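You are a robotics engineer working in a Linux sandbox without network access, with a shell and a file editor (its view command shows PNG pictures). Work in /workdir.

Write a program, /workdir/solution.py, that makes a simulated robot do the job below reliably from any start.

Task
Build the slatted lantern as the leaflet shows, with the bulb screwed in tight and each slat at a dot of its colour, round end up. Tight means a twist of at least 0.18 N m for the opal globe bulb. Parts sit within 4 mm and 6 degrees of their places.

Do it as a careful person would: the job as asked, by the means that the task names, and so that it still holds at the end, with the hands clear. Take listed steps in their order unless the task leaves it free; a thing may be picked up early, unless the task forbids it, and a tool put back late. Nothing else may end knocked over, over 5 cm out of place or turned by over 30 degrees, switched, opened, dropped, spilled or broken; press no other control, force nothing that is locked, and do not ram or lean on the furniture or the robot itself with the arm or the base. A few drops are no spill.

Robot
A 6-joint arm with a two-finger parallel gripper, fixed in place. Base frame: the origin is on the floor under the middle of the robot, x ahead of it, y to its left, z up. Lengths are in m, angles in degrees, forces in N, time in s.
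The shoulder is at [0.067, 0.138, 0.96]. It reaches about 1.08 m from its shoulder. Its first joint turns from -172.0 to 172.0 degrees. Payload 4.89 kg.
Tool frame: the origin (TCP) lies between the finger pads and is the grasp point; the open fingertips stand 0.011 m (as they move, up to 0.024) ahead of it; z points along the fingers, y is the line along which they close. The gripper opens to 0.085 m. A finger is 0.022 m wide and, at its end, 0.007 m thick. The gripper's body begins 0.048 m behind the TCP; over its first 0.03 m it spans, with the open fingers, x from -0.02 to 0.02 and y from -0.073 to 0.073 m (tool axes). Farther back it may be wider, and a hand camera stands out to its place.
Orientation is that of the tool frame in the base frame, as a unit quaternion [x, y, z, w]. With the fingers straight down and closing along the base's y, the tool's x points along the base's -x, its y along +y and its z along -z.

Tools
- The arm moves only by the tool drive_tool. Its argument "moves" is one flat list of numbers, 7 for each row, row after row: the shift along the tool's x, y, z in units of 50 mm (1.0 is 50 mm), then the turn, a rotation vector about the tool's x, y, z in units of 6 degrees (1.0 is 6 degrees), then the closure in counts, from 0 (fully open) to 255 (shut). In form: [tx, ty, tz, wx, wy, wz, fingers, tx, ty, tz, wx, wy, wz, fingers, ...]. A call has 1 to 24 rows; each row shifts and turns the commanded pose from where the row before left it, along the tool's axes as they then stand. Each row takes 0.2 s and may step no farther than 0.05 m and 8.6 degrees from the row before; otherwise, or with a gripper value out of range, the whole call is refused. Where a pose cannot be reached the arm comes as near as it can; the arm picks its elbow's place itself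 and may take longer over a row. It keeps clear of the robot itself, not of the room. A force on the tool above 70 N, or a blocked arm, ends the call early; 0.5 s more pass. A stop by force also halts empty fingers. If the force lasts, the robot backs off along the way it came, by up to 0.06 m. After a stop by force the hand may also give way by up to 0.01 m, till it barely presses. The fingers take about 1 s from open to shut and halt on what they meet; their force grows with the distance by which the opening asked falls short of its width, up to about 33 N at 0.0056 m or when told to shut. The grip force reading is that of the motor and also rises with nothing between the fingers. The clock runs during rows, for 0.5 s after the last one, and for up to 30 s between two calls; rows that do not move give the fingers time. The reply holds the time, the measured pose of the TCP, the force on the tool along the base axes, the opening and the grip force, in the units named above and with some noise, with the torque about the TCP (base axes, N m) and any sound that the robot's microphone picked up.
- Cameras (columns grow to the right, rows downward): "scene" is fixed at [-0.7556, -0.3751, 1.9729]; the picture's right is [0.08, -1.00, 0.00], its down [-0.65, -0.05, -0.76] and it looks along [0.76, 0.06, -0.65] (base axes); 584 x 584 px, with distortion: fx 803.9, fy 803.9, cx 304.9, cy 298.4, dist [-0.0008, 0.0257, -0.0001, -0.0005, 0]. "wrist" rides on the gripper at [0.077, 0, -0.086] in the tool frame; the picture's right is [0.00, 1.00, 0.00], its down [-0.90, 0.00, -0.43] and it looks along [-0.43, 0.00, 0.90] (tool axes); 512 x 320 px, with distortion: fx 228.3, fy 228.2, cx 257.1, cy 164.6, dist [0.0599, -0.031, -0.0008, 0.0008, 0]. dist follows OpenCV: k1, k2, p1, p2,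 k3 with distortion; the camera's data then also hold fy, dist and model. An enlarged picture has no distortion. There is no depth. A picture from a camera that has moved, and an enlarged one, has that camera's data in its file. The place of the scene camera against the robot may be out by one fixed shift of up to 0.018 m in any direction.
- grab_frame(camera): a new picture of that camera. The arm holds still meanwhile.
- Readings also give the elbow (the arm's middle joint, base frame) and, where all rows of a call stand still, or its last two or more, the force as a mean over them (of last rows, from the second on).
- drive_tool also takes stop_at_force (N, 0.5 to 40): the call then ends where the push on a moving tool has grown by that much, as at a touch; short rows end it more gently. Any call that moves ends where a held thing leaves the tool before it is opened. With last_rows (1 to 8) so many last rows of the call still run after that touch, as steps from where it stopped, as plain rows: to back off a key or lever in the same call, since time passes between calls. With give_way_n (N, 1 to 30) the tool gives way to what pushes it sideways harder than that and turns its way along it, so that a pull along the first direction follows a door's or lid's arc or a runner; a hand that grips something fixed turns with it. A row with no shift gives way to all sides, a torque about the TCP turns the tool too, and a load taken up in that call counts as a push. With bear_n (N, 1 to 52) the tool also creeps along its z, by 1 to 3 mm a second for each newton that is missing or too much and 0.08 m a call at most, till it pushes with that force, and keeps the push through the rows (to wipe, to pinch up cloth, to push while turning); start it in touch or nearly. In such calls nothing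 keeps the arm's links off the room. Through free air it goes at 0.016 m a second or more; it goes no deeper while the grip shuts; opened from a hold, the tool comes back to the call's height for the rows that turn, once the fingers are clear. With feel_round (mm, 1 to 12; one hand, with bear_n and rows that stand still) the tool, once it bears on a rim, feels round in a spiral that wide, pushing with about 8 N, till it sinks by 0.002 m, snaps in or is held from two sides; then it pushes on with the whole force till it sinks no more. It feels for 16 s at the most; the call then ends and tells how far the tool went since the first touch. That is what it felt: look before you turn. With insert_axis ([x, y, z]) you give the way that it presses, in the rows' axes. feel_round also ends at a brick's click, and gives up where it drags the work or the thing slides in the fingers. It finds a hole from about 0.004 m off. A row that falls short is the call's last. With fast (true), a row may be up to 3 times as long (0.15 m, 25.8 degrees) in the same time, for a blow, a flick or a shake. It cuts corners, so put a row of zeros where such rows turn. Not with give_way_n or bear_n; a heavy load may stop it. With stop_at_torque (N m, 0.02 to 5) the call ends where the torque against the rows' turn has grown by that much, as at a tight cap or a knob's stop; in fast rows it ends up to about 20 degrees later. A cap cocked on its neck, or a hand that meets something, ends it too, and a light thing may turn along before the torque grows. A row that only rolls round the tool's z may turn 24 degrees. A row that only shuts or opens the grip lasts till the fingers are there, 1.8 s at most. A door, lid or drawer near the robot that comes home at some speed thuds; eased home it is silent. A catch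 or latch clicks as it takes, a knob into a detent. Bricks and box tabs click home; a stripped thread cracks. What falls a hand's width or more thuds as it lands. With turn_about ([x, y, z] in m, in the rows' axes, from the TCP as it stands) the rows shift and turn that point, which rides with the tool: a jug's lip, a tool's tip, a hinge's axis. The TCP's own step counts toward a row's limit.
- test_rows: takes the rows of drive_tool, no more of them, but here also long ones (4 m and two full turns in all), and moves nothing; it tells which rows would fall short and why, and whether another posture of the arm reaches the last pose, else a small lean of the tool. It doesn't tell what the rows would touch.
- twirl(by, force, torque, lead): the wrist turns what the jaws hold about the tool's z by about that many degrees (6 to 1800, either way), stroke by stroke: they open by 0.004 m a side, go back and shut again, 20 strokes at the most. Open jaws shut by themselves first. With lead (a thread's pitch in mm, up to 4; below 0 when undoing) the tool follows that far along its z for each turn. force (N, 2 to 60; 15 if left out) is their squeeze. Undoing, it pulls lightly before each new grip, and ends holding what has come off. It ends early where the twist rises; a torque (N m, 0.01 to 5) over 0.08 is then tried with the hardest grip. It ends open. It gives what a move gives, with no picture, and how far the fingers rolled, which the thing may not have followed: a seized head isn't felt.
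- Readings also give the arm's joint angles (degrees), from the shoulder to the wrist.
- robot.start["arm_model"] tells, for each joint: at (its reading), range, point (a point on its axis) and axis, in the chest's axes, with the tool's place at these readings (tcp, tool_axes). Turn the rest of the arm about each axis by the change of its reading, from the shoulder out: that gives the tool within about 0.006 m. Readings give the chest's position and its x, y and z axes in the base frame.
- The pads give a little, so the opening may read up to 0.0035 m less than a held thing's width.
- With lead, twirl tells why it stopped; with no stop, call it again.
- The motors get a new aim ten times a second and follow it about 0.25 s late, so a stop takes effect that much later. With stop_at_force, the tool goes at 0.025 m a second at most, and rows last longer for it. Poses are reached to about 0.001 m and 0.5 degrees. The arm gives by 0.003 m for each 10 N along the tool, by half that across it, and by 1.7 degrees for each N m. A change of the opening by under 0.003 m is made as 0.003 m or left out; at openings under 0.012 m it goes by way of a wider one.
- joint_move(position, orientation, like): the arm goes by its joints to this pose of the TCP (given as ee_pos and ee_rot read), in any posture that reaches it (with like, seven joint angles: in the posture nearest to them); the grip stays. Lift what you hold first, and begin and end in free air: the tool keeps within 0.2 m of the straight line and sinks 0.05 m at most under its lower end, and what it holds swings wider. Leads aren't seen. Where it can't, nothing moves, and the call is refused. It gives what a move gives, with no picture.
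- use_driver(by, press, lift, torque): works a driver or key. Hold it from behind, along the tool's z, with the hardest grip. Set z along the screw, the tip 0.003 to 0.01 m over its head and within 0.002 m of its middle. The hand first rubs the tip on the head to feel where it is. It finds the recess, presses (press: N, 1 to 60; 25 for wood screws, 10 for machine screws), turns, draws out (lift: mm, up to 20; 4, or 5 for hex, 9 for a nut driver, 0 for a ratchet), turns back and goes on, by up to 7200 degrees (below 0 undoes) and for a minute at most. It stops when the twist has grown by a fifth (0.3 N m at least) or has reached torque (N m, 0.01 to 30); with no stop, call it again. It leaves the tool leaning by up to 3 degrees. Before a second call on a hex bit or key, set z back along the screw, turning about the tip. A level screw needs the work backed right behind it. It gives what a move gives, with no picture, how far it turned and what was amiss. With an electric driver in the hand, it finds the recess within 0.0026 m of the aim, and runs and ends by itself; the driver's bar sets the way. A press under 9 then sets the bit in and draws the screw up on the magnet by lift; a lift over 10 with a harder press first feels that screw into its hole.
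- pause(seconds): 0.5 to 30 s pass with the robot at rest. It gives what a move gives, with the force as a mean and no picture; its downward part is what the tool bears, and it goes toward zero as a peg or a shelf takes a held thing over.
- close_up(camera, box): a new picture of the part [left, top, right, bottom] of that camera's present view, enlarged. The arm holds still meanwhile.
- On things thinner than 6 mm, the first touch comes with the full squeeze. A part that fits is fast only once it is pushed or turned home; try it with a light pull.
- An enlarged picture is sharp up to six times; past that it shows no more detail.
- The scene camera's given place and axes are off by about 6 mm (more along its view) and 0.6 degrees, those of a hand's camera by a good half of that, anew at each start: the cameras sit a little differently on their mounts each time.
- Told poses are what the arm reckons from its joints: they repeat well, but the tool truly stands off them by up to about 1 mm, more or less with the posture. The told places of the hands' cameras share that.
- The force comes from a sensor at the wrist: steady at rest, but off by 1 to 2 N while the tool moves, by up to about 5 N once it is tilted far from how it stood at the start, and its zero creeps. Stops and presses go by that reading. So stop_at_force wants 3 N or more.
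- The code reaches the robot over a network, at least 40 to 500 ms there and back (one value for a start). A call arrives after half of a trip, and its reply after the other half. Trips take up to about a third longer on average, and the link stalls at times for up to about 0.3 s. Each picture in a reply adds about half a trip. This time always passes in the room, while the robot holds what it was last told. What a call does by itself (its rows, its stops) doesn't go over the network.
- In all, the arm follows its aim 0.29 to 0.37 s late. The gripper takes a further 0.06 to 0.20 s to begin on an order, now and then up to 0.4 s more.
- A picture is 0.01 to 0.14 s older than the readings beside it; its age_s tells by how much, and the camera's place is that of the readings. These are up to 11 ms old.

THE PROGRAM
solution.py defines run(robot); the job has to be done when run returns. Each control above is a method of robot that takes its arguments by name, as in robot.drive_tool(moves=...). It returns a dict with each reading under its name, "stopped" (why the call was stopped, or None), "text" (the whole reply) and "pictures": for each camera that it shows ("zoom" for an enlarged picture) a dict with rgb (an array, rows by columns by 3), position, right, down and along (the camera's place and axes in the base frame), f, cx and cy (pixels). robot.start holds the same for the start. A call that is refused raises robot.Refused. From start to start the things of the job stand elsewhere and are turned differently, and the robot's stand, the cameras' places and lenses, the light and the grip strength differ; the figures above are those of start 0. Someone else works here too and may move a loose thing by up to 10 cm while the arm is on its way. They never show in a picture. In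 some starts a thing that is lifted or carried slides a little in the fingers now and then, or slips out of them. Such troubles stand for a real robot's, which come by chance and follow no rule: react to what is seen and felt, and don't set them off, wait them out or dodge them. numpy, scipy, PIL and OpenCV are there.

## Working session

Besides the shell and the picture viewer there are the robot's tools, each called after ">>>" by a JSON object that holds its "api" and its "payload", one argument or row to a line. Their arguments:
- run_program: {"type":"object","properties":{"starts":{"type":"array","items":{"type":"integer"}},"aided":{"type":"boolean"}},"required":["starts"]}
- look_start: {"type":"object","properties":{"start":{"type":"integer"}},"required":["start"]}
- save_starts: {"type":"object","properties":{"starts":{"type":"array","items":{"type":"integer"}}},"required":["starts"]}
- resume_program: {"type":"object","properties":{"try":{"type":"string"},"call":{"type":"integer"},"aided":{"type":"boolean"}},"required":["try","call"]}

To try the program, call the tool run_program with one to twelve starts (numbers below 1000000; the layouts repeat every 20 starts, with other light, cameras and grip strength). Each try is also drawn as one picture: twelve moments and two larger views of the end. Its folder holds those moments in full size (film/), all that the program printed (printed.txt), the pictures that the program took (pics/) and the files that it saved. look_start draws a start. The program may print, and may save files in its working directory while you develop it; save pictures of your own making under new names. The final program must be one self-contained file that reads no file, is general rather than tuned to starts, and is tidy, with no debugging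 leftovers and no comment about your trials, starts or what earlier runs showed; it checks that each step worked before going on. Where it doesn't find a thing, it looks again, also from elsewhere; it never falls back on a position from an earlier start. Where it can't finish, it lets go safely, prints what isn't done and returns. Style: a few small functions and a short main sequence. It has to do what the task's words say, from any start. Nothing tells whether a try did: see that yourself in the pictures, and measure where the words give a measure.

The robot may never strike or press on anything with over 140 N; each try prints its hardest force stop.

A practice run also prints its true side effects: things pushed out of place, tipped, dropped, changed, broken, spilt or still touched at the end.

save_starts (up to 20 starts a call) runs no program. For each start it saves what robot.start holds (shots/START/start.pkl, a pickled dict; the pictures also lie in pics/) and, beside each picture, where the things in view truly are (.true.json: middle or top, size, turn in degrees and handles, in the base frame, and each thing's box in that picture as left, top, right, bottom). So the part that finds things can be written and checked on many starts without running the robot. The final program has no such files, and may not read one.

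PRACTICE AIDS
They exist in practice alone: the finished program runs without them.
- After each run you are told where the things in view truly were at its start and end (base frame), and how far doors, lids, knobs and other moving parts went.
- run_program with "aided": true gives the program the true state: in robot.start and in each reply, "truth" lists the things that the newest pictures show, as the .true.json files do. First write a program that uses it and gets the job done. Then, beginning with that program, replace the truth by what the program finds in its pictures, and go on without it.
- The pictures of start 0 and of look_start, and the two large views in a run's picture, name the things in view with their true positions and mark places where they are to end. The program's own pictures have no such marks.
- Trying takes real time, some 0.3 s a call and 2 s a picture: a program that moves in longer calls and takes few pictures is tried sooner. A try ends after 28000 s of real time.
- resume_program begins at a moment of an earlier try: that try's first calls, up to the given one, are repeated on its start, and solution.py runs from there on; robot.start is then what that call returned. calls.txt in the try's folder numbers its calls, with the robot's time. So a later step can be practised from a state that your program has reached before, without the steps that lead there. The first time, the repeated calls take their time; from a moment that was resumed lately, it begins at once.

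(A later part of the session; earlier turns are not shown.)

>>> {"api": "run_program", "payload": {
  "starts": [1,4,10,13,15],
  "aided": true
}}

```text
start 1: the program ran to its end; ended at 582 s after 395 calls; force stops 0; side effects: none; picture: runs/018_start1/film.png
truly, at the start (base frame, m): diffuser tube middle [0.307, -0.562, 0.809], turned -135.0 degrees; red slat middle [0.722, -0.295, 0.834], turned -45.0 degrees; plain slat middle [0.422, -0.481, 0.834], turned -45.0 degrees; blue slat middle [0.692, -0.324, 0.834], turned -45.0 degrees; red slat middle [0.452, -0.452, 0.834], turned -45.0 degrees; plain slat middle [0.393, -0.511, 0.834], turned -45.0 degrees; blue slat middle [0.752, -0.265, 0.834], turned -45.0 degrees; red slat middle [0.636, -0.268, 0.834], turned -45.0 degrees; plain slat middle [0.449, -0.568, 0.834], turned -45.0 degrees; blue slat middle [0.509, -0.508, 0.834], turned -45.0 degrees; red slat middle [0.479, -0.538, 0.834], turned -45.0 degrees; plain slat middle [0.666, -0.238, 0.834], turned -45.0 degrees; blue slat middle [0.695, -0.208, 0.834], turned -45.0 degrees; lantern lid middle [0.414, -0.659, 0.782], turned -135.0 degrees; opal globe bulb middle [0.784, -0.17, 0.791], turned -135.0 degrees; lantern foot middle [0.59, -0.406, 0.791], turned -135.0 degrees
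truly, at the end (base frame, m): diffuser tube middle [0.59, -0.405, 0.835], turned -135.0 degrees; blue slat middle [0.549, -0.418, 0.84], turned -73.0 degrees; red slat middle [0.619, -0.375, 0.84], turned -44.0 degrees; plain slat middle [0.549, -0.396, 0.84], turned -104.0 degrees; blue slat middle [0.578, -0.366, 0.84], turned 17.0 degrees; red slat middle [0.636, -0.268, 0.834], turned -45.0 degrees; plain slat middle [0.6, -0.365, 0.84], turned -14.0 degrees; blue slat middle [0.63, -0.394, 0.84], turned -73.0 degrees; red slat middle [0.561, -0.436, 0.84], turned -42.0 degrees; lantern lid middle [0.59, -0.405, 0.924], turned -130.0 degrees; lantern foot middle [0.59, -0.406, 0.791], turned -134.0 degrees; grey craft board middle [0.583, -0.399, 0.76], turned -135.0 degrees; slatted lantern leaflet middle [0.712, -0.685, 0.873], turned -129.0 degrees

start 4: the program ran to its end; ended at 656 s after 401 calls; force stops 0; side effects: none; picture: runs/018_start4/film.png
truly, at the start (base frame, m): diffuser tube middle [0.201, -0.526, 0.809], turned -135.0 degrees; red slat middle [0.616, -0.259, 0.834], turned -45.0 degrees; plain slat middle [0.316, -0.446, 0.834], turned -45.0 degrees; blue slat middle [0.586, -0.289, 0.834], turned -45.0 degrees; red slat middle [0.346, -0.416, 0.834], turned -45.0 degrees; plain slat middle [0.287, -0.476, 0.834], turned -45.0 degrees; blue slat middle [0.646, -0.23, 0.834], turned -45.0 degrees; red slat middle [0.53, -0.232, 0.834], turned -45.0 degrees; plain slat middle [0.343, -0.532, 0.834], turned -45.0 degrees; blue slat middle [0.403, -0.473, 0.834], turned -45.0 degrees; red slat middle [0.373, -0.502, 0.834], turned -45.0 degrees; plain slat middle [0.56, -0.203, 0.834], turned -45.0 degrees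; blue slat middle [0.589, -0.173, 0.834], turned -45.0 degrees; lantern lid middle [0.308, -0.624, 0.782], turned -135.0 degrees; opal globe bulb middle [0.678, -0.134, 0.791], turned -135.0 degrees; lantern foot middle [0.484, -0.371, 0.791], turned -135.0 degrees
truly, at the end (base frame, m): diffuser tube middle [0.484, -0.371, 0.835], turned -135.0 degrees; red slat middle [0.454, -0.401, 0.84], turned -44.0 degrees; plain slat middle [0.474, -0.411, 0.84], turned -14.0 degrees; blue slat middle [0.443, -0.382, 0.84], turned -74.0 degrees; plain slat middle [0.443, -0.36, 0.84], turned -104.0 degrees; blue slat middle [0.471, -0.329, 0.84], turned 16.0 degrees; red slat middle [0.453, -0.341, 0.84], turned -134.0 degrees; plain slat middle [0.494, -0.33, 0.84], turned -14.0 degrees; red slat middle [0.514, -0.399, 0.84], turned -134.0 degrees; blue slat middle [0.495, -0.411, 0.84], turned 17.0 degrees; lantern lid middle [0.484, -0.37, 0.924], turned -135.0 degrees; lantern foot middle [0.484, -0.37, 0.791], turned -134.0 degrees; grey craft board middle [0.477, -0.363, 0.76], turned -135.0 degrees; slatted lantern leaflet middle [0.709, -0.615, 0.873], turned -143.0 degrees

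start 10: the program ran to its end; ended at 657 s after 401 calls; force stops 0; side effects: none; picture: runs/018_start10/film.png
truly, at the start (base frame, m): diffuser tube middle [0.271, -0.526, 0.809], turned -135.0 degrees; red slat middle [0.687, -0.259, 0.834], turned -45.0 degrees; plain slat middle [0.387, -0.446, 0.834], turned -45.0 degrees; blue slat middle [0.657, -0.289, 0.834], turned -45.0 degrees; red slat middle [0.417, -0.416, 0.834], turned -45.0 degrees; plain slat middle [0.357, -0.476, 0.834], turned -45.0 degrees; blue slat middle [0.717, -0.23, 0.834], turned -45.0 degrees; red slat middle [0.601, -0.232, 0.834], turned -45.0 degrees; plain slat middle [0.414, -0.532, 0.834], turned -45.0 degrees; blue slat middle [0.473, -0.473, 0.834], turned -45.0 degrees; red slat middle [0.444, -0.503, 0.834], turned -45.0 degrees; plain slat middle [0.63, -0.203, 0.834], turned -45.0 degrees; blue slat middle [0.66, -0.173, 0.834], turned -45.0 degrees; lantern lid middle [0.379, -0.624, 0.782], turned -135.0 degrees; opal globe bulb middle [0.748, -0.134, 0.791], turned -135.0 degrees; lantern foot middle [0.554, -0.371, 0.791], turned -135.0 degrees
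truly, at the end (base frame, m): diffuser tube middle [0.554, -0.37, 0.835], turned -135.0 degrees; red slat middle [0.524, -0.402, 0.84], turned -44.0 degrees; plain slat middle [0.544, -0.411, 0.84], turned -14.0 degrees; red slat middle [0.583, -0.34, 0.84], turned -44.0 degrees; plain slat middle [0.564, -0.33, 0.84], turned -14.0 degrees; blue slat middle [0.716, -0.23, 0.834], turned -45.0 degrees; red slat middle [0.522, -0.341, 0.84], turned -134.0 degrees; plain slat middle [0.513, -0.361, 0.84], turned -104.0 degrees; blue slat middle [0.543, -0.33, 0.84], turned 16.0 degrees; blue slat middle [0.566, -0.411, 0.84], turned 16.0 degrees; lantern lid middle [0.554, -0.37, 0.924], turned -135.0 degrees; opal globe bulb middle [0.555, -0.37, 0.835], turned 51.0 degrees; lantern foot middle [0.554, -0.371, 0.791], turned -134.0 degrees; grey craft board middle [0.547, -0.364, 0.76], turned -135.0 degrees; slatted lantern leaflet middle [0.765, -0.588, 0.873], turned -126.0 degrees

start 13: the program ran to its end; ended at 642 s after 384 calls; force stops 0; side effects: none; picture: runs/018_start13/film.png
truly, at the start (base frame, m): diffuser tube middle [0.378, -0.42, 0.809], turned -135.0 degrees; red slat middle [0.793, -0.153, 0.834], turned -45.0 degrees; plain slat middle [0.493, -0.34, 0.834], turned -45.0 degrees; blue slat middle [0.763, -0.183, 0.834], turned -45.0 degrees; red slat middle [0.523, -0.31, 0.834], turned -45.0 degrees; plain slat middle [0.463, -0.37, 0.834], turned -45.0 degrees; blue slat middle [0.823, -0.123, 0.834], turned -45.0 degrees; red slat middle [0.707, -0.126, 0.834], turned -45.0 degrees; plain slat middle [0.52, -0.426, 0.834], turned -45.0 degrees; blue slat middle [0.579, -0.367, 0.834], turned -45.0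 degrees; red slat middle [0.55, -0.396, 0.834], turned -45.0 degrees; plain slat middle [0.736, -0.097, 0.834], turned -45.0 degrees; blue slat middle [0.766, -0.067, 0.834], turned -45.0 degrees; lantern lid middle [0.485, -0.518, 0.782], turned -135.0 degrees; opal globe bulb middle [0.855, -0.028, 0.791], turned -135.0 degrees
truly, at the end (base frame, m): diffuser tube middle [0.66, -0.264, 0.835], turned -135.0 degrees; red slat middle [0.772, -0.291, 0.76], turned 0.0 degrees; blue slat middle [0.649, -0.224, 0.84], turned 15.0 degrees; red slat middle [0.69, -0.234, 0.84], turned -44.0 degrees; plain slat middle [0.603, -0.25, 0.826], turned -104.0 degrees; blue slat middle [0.62, -0.276, 0.84], turned -74.0 degrees; red slat middle [0.63, -0.235, 0.84], turned -133.0 degrees; plain slat middle [0.671, -0.224, 0.84], turned -14.0 degrees; blue slat middle [0.701, -0.253, 0.84], turned -74.0 degrees; lantern lid middle [0.661, -0.265, 0.924], turned -135.0 degrees; lantern foot middle [0.66, -0.264, 0.791], turned -134.0 degrees; grey craft board middle [0.653, -0.257, 0.76], turned -135.0 degrees; slatted lantern leaflet middle [0.937, -0.42, 0.873], turned -138.0 degrees

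start 15: the program ran to its end; ended at 656 s after 395 calls; force stops 0; side effects: none; picture: runs/018_start15/film.png
truly, at the start (base frame, m): diffuser tube middle [0.413, -0.455, 0.809], turned -135.0 degrees; red slat middle [0.828, -0.189, 0.834], turned -45.0 degrees; plain slat middle [0.528, -0.375, 0.834], turned -45.0 degrees; blue slat middle [0.799, -0.218, 0.834], turned -45.0 degrees; red slat middle [0.558, -0.346, 0.834], turned -45.0 degrees; plain slat middle [0.499, -0.405, 0.834], turned -45.0 degrees; blue slat middle [0.858, -0.159, 0.834], turned -45.0 degrees; red slat middle [0.742, -0.162, 0.834], turned -45.0 degrees; plain slat middle [0.555, -0.462, 0.834], turned -45.0 degrees; blue slat middle [0.615, -0.402, 0.834], turned -45.0 degrees; red slat middle [0.585, -0.432, 0.834], turned -45.0 degrees; plain slat middle [0.772, -0.132, 0.834], turned -45.0 degrees; blue slat middle [0.801, -0.102, 0.834], turned -45.0 degrees; lantern lid middle [0.52, -0.553, 0.782], turned -135.0 degrees; opal globe bulb middle [0.89, -0.063, 0.791], turned -135.0 degrees; lantern foot middle [0.696, -0.3, 0.791], turned -135.0 degrees
truly, at the end (base frame, m): diffuser tube middle [0.696, -0.299, 0.835], turned -135.0 degrees; blue slat middle [0.758, -0.267, 0.828], turned -74.0 degrees; red slat middle [0.723, -0.269, 0.84], turned -44.0 degrees; plain slat middle [0.655, -0.29, 0.84], turned -104.0 degrees; blue slat middle [0.655, -0.312, 0.84], turned -73.0 degrees; red slat middle [0.665, -0.271, 0.84], turned -134.0 degrees; plain slat middle [0.706, -0.259, 0.84], turned -14.0 degrees; blue slat middle [0.684, -0.26, 0.84], turned 16.0 degrees; red slat middle [0.726, -0.329, 0.84], turned -134.0 degrees; plain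 slat middle [0.736, -0.31, 0.84], turned -103.0 degrees; lantern lid middle [0.695, -0.299, 0.924], turned -135.0 degrees; lantern foot middle [0.696, -0.3, 0.791], turned -134.0 degrees; grey craft board middle [0.689, -0.293, 0.76], turned -135.0 degrees; slatted lantern leaflet middle [1.001, -0.454, 0.873], turned -122.0 degrees
```

```bash
cd /workdir; ls; ls dev runs | head -100; wc -l dev/*.py; cat dev/p1_view.py dev/p2_hand.py
```

```text
__pycache__
dev
pics
runs
shots
solution.py
start0
dev:
base.py
cal0.py
mk.sh
mont.py
p1_view.py
p2_hand.py
p3_find.py
p4_build.py
p9_dbg.py
pics.py
tl.py

runs:
002_start1
003_start1
004_start1
005_start1
006_start1
007_start4
008_start4
009_start4
010_start4
011_start4
012_start0
012_start15
012_start16
012_start3
012_start6
012_start8
013_start15
014_start3
015_start3
016_start0
016_start1
016_start2
016_start4
016_start5
016_start6
017_start1
017_start10
017_start11
017_start12
017_start13
017_start15
017_start4
017_start7
017_start8
017_start9
018_start1
018_start10
018_start13
018_start15
018_start4
   67 dev/base.py
   57 dev/cal0.py
    9 dev/mont.py
  161 dev/p1_view.py
  201 dev/p2_hand.py
  137 dev/p3_find.py
  154 dev/p4_build.py
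   42 dev/p9_dbg.py
    9 dev/pics.py
   35 dev/tl.py
  872 total
"""Builds the slatted lantern: bulb, diffuser tube, red, plain and blue slats, lid."""
from collections import namedtuple

import cv2
import numpy as np
from scipy import ndimage
from scipy.optimize import least_squares, minimize
from scipy.spatial.transform import Rotation

# The kit's measures in metres; heights count from the board.
DECK, DOT_RING, DOT_R, SLOT_RING, SLOT_DEPTH = 0.028, 0.050, 0.0036, 0.042, 0.022
SLAT_L, SLAT_W, SLAT_T, HOLDER_TOP = 0.150, 0.018, 0.002, 0.022
SLAT_HOLD, THREAD_DEPTH, THREAD_PITCH, BULB_TWIST = -0.010, 0.004, 2.8, 0.25
COLOURS = ("red", "plain", "blue")

# A round part is found by a rim of this radius, at one height when it stands ready and at another when fitted.
# Its tint falls from the band's inner radius to the outer one. It is gripped this far over the rim.
Round = namedtuple("Round", "name radius ready fitted tint band grip width squeeze")
BULB = Round("bulb", 0.018, 0.047, 0.091, (0, 0, 1), (0.014, 0.024), 0.005, 0.0337, 0.0283)
TUBE = Round("tube", 0.026, 0.100, 0.126, (0, 0, -1), (0.0225, 0.027), -0.009, 0.0563, 0.0517)
LID = Round("lid", 0.0495, 0.017, 0.159, (1, 0, 0), (0.045, 0.055), 0.0315, 0.0238, 0.0)

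# The hand: widest opening, reach of the shut fingertips, and the camera in tool axes.
OPEN, FINGERTIP = 0.085, 0.0235
LENS = np.array([0.077, 0.0, -0.087])
LENS_AXES = np.array([[0.0, 1.0, 0.0], [-0.9025, 0.0, -0.4307], [-0.4307, 0.0, 0.9025]])
UP = np.array([0.0, 0.0, 1.0])


class Trouble(Exception):
    """A step could not be done."""


# ---------------------------------------------------------------- geometry and pictures

def heading(angle):
    """Level unit vector(s) at these angles in radians."""
    angle = np.asarray(angle, float)
    return np.stack([np.cos(angle), np.sin(angle), np.zeros_like(angle)], -1)


def downward(yaw, pitch=0.0, roll=0.0):
    """Fingers down, with the camera looking towards yaw."""
    return Rotation.from_euler("ZYX", [yaw, np.pi + pitch, roll])


def nearest_turn(angle, wanted, period):
    """The angle, give or take whole periods, that lies nearest to the wanted one."""
    return wanted + (angle - wanted + period / 2) % period - period / 2


def level_grid(middle, half, step):
    """Points of a level square round the middle, as rows (y) by columns (x)."""
    x, y = np.meshgrid(*[np.arange(-half, half + step / 2, step)] * 2)
    return np.stack([x, y, np.zeros_like(x)], -1) + middle


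class View:
    """A picture with its camera; mount is the camera's offset and turn from its told pose."""

    def __init__(self, picture, mount=np.zeros(6), grey=np.zeros(3)):
        self.picture, self.grey = picture, grey
        self.rgb = picture["rgb"].astype(np.float32)
        self.told = Rotation.from_matrix(np.array([picture[k] for k in ("right", "down", "along")]).T)
        self.focal = np.array([picture["f"], picture.get("fy", picture["f"])])
        self.centre = np.array([picture["cx"], picture["cy"]])
        self.dist = np.array(picture.get("dist", np.zeros(5)), float)
        self.remount(mount)

    def remount(self, mount):
        self.place = self.picture["position"] + self.told.apply(mount[:3])
        self.axes = (self.told * Rotation.from_rotvec(mount[3:6])).as_matrix()
        return self

    def project(self, points):
        local = (points - self.place) @ self.axes
        x, y = np.moveaxis(np.clip(local[..., :2] / np.maximum(local[..., 2:], 1e-3), -1.6, 1.6), -1, 0)
        k1, k2, p1, p2, k3 = self.dist
        r2 = x * x + y * y
        k = 1 + r2 * (k1 + r2 * (k2 + r2 * k3))
        bent = [x * k + 2 * p1 * x * y + p2 * (r2 + 2 * x * x), y * k + p1 * (r2 + 2 * y * y) + 2 * p2 * x * y]
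        return np.stack(bent, -1) * self.focal + self.centre

    def sample(self, points, image=None, border=0.0):
        """Values of the picture, or of a map of it, at a two-dimensional array of points."""
        uv = self.project(points).astype(np.float32)
        return cv2.remap(self.rgb if image is None else image, uv[..., 0], uv[..., 1], cv2.INTER_LINEAR,
                         borderValue=(border,) * 3)

    def on_level(self, point, z):
        """Where the line of sight through the point meets this height."""
        return self.place + (point - self.place) * (z - self.place[2]) / (point[2] - self.place[2])

    def tints(self):
        """Maps of redness, yellowness and lightness, taken from those of grey."""
        log = np.log(cv2.GaussianBlur(self.rgb, (0, 0), 0.6) + 8)
        return np.dstack([log[..., 0] - log[..., 1], log[..., 1] - log[..., 2], log[..., 2]]) - np.float32(self.grey)

    def shows(self, points, margin=2):
        uv = self.project(points)
        return ((uv > margin) & (uv < np.array(self.rgb.shape[1::-1]) - 1 - margin)).all(-1)


def fit_circle(view, centre, radius, reach, normal=UP, image=None, rays=36):
    """Fits the sharpest round edge, or the steepest fall of a map, near a circle: centre, radius, misfit."""
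    turn = Rotation.align_vectors([normal], [UP])[0]
    flat = heading(np.arange(rays) * 2 * np.pi / rays)
    spokes, rows = turn.apply(flat), np.arange(rays)
    radii = radius + np.linspace(-reach, reach, 41)
    for _ in range(3):
        profile = view.sample(centre + spokes[:, None] * radii[:, None], image)
        slope = -ndimage.gaussian_filter1d(profile, 2, axis=1, order=1, mode="nearest")
        slope = np.linalg.norm(slope, axis=2) if image is None else slope
        k = slope[:, 1:-1].argmax(1) + 1
        before, peak, after = slope[rows, k - 1], slope[rows, k], slope[rows, k + 1]
        between = np.clip((before - after) / (2 * (before - 2 * peak + after) - 1e-9), -1, 1)
        found = radii[k] + between * reach / 20
        fit = least_squares(lambda p: (flat[:, :2] @ p[:2] + p[2] - found) / reach, [0, 0, radius],
                            loss="cauchy", f_scale=0.05, x_scale=reach)
        centre = centre + turn.apply([fit.x[0], fit.x[1], 0])
    return centre, fit.x[2], np.median(np.abs(fit.fun)) * reach


# ---------------------------------------------------------------- the foot

def ring_points(centre, angle, radius=DOT_RING):
    return centre + radius * heading(angle + np.arange(12) * np.pi / 6)


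def ring_match(view, middle, half, step):
    """The best match of twelve light dots on brown wood in a level square: score, centre, angle."""
    grid = level_grid(middle, half + 0.06, step)
    log = cv2.GaussianBlur(np.log(view.sample(grid, border=128.0) + 12), (0, 0), 0.0013 / step)
    around = np.zeros((2 * int(0.01 / step) + 1,) * 2, np.uint8)
    cv2.circle(around, (len(around) // 2,) * 2, int(round(0.0075 / step)), 1)
    dot = np.clip((log[..., 2] - cv2.dilate(log[..., 2], around)) / 0.2, 0, 1)
    brown = np.clip(cv2.filter2D(log[..., 0] - log[..., 1], -1, around / around.sum()) / 0.25, 0, 1)
    dot = cv2.GaussianBlur(cv2.dilate(dot * brown, np.ones((2 * int(0.002 / step) + 1,) * 2)), (0, 0), 0.0015 / step)
    edge = int(0.056 / step)
    size = len(dot) - 2 * edge
    best = (-np.inf,)
    for angle in np.radians(np.arange(0, 30, 2.0)):
        shifts = np.rint(ring_points(0, angle)[:, :2] / step).astype(int) + edge
        score = sum(dot[y:y + size, x:x + size] for x, y in shifts) / 12
        row, column = np.unravel_index(score.argmax(), score.shape)
        if score[row, column] > best[0]:
            best = score[row, column], grid[row + edge, column + edge], angle
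    return best


def search_ring(view, middle, half, heights, step):
    """Tries the heights along the line of sight through the middle."""
    return max((ring_match(view, view.on_level(middle, z), half, step) for z in heights), key=lambda match: match[0])


def measure_dots(view, centre, angle):
    """Pixels of the twelve dots near their expected places, and which of them were seen well."""
    expected = ring_points(centre, angle)
    fits = [fit_circle(view, dot, DOT_R, 0.002) for dot in expected]
    good = np.array([misfit < 0.00018 and abs(radius - DOT_R) < 0.0004 for _, radius, misfit in fits])
    return view.project(np.array([fit[0] for fit in fits])), good & view.shows(expected, 8)


# ---------------------------------------------------------------- the hand

class Hand:
    """The arm, its gripper and its camera. It keeps count of the commanded pose."""

    def __init__(self, robot):
        self.robot, self.reading = robot, robot.start
        self.aim, self.aim_turn = self.place, self.turn
        self.opening = OPEN
        self.mount, self.grey = np.zeros(6), np.zeros(3)

    place = property(lambda self: np.array(self.reading["ee_pos"], float))
    turn = property(lambda self: Rotation.from_quat(self.reading["ee_rot"]))
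    width = property(lambda self: self.reading["gripper_width"])
    force = property(lambda self: np.array(self.reading["contact_force"], float))

    def take_reading(self, reading, stopped):
        """The arm rests within a small step of its command; a stop moves the command to the arm."""
        self.reading = reading
        if stopped:
            self.aim = self.place
            if "row's line" not in stopped:
                self.aim_turn = self.turn
        self.aim = self.place + np.clip(self.aim - self.place, -0.0009, 0.0009)
        lag = np.clip((self.aim_turn * self.turn.inv()).as_rotvec(), -0.0065, 0.0065)
        self.aim_turn = Rotation.from_rotvec(lag) * self.turn

    def drive(self, rows, **options):
        """Runs rows of shift and turn; returns why they were stopped, or None."""
        closure = float(np.clip(255 * (1 - self.opening / OPEN), 0, 255))
        for first in range(0, len(rows), 24):
            moves = [float(x) for row in rows[first:first + 24] for x in (*row, closure)]
            reading = self.robot.drive_tool(moves=moves, **options)
            stopped = reading["stopped"] or ("out of reach" if "out of reach" in reading["text"] else None)
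            if stopped:
                break
        self.take_reading(reading, stopped)
        return stopped

    def move(self, *places, turn=None, step=0.04, rest=2, **options):
        """Straight lines through the places, turning on the longest; returns why it stopped, or None."""
        places = [self.aim, *places]
        lengths = np.linalg.norm(np.diff(places, axis=0), axis=1)
        rows = []
        for leg, length in enumerate(lengths):
            swing = np.zeros(3)
            if turn is not None and leg == lengths.argmax():
                swing = (self.aim_turn.inv() * turn).as_rotvec()
            count = int(max(1, np.ceil(length / step), np.ceil(np.linalg.norm(swing) / np.radians(8))))
            for _ in range(count):
                shift = self.aim_turn.inv().apply((places[leg + 1] - places[leg]) / count)
                rows.append([*shift / 0.05, *np.degrees(swing / count) / 6])
                self.aim_turn = self.aim_turn * Rotation.from_rotvec(swing / count)
        self.aim = np.array(places[-1], float)
        return self.drive(rows + [[0] * 6] * rest, **options)

    def go(self, *places, **options):
        """A move through free air, which has to arrive."""
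        stopped = self.move(*places, **options)
        if not stopped and np.linalg.norm(self.place - places[-1]) > 0.002:
            stopped = self.move(places[-1], **options)
        if stopped or np.linalg.norm(self.place - places[-1]) > 0.004:
            raise Trouble(f"the hand did not arrive ({stopped})")

    def feel(self, place, force, step=0.002):
        """Creeps towards a place; tells whether it touched something on the way."""
        before = self.force
        return bool(self.move(place, step=step, stop_at_force=force)) or np.linalg.norm(self.force - before) > force

    def at_height(self, z):
        return np.array([*self.aim[:2], z])

    def travel(self, place, turn, height, **options):
        """Up to the height, across, and down to the place."""
        height = max(height, place[2])
        corners = [self.at_height(height)] if self.aim[2] < height - 0.002 else []
        self.go(*corners, np.array([*place[:2], height]), turn=turn, rest=1 if height > place[2] else 3, **options)
        if height > place[2]:
            self.go(place, rest=3, **options)

    def grip(self, opening):
        self.opening = opening
        self.drive([[0] * 6])
        return self.width

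    def look(self, point=None, zoom=1):
        """A picture from the hand, enlarged round a point if one is given."""
        if point is None:
            return View(self.robot.grab_frame(camera="wrist")["pictures"]["wrist"], self.mount, self.grey)
        whole = dict(self.robot.start["pictures"]["wrist"], position=self.place + self.turn.apply(LENS))
        whole.update(zip(("right", "down", "along"), self.turn.apply(LENS_AXES)))
        size = np.array(whole["rgb"].shape[1::-1])
        half = size / zoom / 2
        middle = np.clip(View(whole, self.mount).project(point), half, size - half)
        box = [float(x) for x in (*(middle - half), *(middle + half))]
        return View(self.robot.close_up(camera="wrist", box=box)["pictures"]["zoom"], self.mount, self.grey)


# ---------------------------------------------------------------- finding the foot

class Foot:
    """The middle of the foot's deck, the angle of its first dot and the colours of all dots."""

    def __init__(self, centre, angle):
        self.centre, self.angle = centre, angle
        self.colours, self.facing = None, np.arctan2(centre[1], centre[0])

    board = property(lambda self: self.centre[2] - DECK)

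    def point(self, ahead=0.0, left=0.0, height=0.0):
        """A point by its place from the foot and its height over the board."""
        return (self.centre + ahead * heading(self.facing) + left * heading(self.facing + np.pi / 2)
                + (height - DECK) * UP)

    def angle_of(self, slot):
        return self.angle + slot * np.pi / 6

    def slot(self, slot, radius=SLOT_RING):
        """The middle of a slot's mouth, or a point on the same spoke."""
        return self.centre + radius * heading(self.angle_of(slot))


def spot_foot(hand):
    """A rough place of the foot: from the scene camera, else from the hand's camera sweeping round."""
    for _ in range(2):
        view = View(hand.robot.grab_frame(camera="scene")["pictures"]["scene"])
        middle = view.on_level(view.place + view.axes[:, 2], 0.8)
        score, centre, angle = search_ring(view, middle, 0.5, np.arange(0.6, 1.0, 0.03), 0.002)
        if score > 0.4:
            yield Foot(centre, angle)
        for yaw in np.radians([-40, 0, 40, 0, -40, -80]):
            hand.move(0.5 * heading(yaw) + 1.2 * UP, turn=downward(yaw))
            middle = 0.6 * heading(yaw) + 0.8 * UP
            score, centre, angle = search_ring(hand.look(), middle, 0.35, np.arange(0.6, 1.0, 0.015), 0.002)
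            if score > 0.4:
                yield Foot(centre, angle)


def sight_dots(hand, foot, zoom, slack, depth=0.0):
    """Looks at the ring of dots from where the hand is; returns the view, pixels and their quality."""
    view = hand.look(foot.centre, zoom)
    heights = foot.centre[2] + np.arange(-depth, depth + 1e-6, 0.005)
    score, centre, angle = search_ring(view, foot.centre, slack, heights, 0.001)
    pixels, good = measure_dots(view, centre, nearest_turn(angle, foot.angle, np.pi / 6))
    if score < 0.3 or good.sum() < 6:
        raise Trouble("the foot's dots are not to be seen")
    return view, pixels, good


def adjust(hand, foot, sights, with_mount):
    """Fits the foot's pose, and if asked the camera's mount, to the dots that were sighted."""
    def misfit(p):
        mount = p[4:] if with_mount else hand.mount
        return np.concatenate([(view.remount(mount).project(ring_points(p[:3], p[3])) - pixels)[good].ravel()
                               for view, pixels, good in sights] + [p[4:] / 0.02])

    guess = np.r_[foot.centre, foot.angle, hand.mount if with_mount else []]
    fit = least_squares(misfit, guess, loss="soft_l1", f_scale=0.5, x_scale=0.001)
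    if np.median(np.abs(fit.fun)) > 1.0:
        raise Trouble("the views of the foot do not agree")
    foot.centre, foot.angle = fit.x[:3], fit.x[3]
    if with_mount:
        hand.mount = fit.x[4:]


def read_dots(foot, sights):
    """The four bluest dots are blue, the four reddest red, the others plain."""
    patches = ring_points(foot.centre, foot.angle)[:, None] + 0.0015 * heading(np.arange(6))
    log = np.median([np.log(view.sample(patches).mean(1) + 5) for view, _, _ in sights], axis=0)
    colours = np.array(["plain"] * 12)
    colours[np.argsort(log[:, 0] - log[:, 1])[-4:]] = "red"
    colours[np.argsort(log[:, 2] - log[:, 0])[-4:]] = "blue"
    return list(colours)


def measure_foot(hand, foot):
    """Measures the foot, and with it the hand camera, from several sides."""
    hand.travel(foot.point(height=0.34), downward(foot.facing), foot.board + 0.34)
    adjust(hand, foot, [sight_dots(hand, foot, 2, 0.07, 0.08)], False)
    hand.grey = hand.grey + np.median(hand.look().tints()[:200], axis=(0, 1))
    sights = []
    for yaw, pitch, roll, aside in ((-1.6, 0, 0, 0), (0, 0, 0, 0.14), (0, 0, 0.35, 0), (0, -0.3, 0, 0),
                                    (0, 0, -0.35, 0), (0, 0, 0, -0.14), (1.6, 0, 0, 0)):
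        turn = downward(foot.facing + yaw, pitch, roll)
        hand.move(foot.centre - turn.apply([0, aside, 0.2]), turn=turn, rest=4)
        sights.append(sight_dots(hand, foot, 2.6, 0.015, 0.01))
    adjust(hand, foot, sights, True)
    foot.colours = read_dots(foot, sights)
    foot.facing = nearest_turn(foot.angle_of(foot.colours.index("red")), foot.facing, np.pi / 2)


def find_foot(hand):
    for foot in spot_foot(hand):
        try:
            measure_foot(hand, foot)
            return foot
        except Trouble as trouble:
            print("looking for the foot again:", trouble)
    raise Trouble("the lantern's foot was not found")
```

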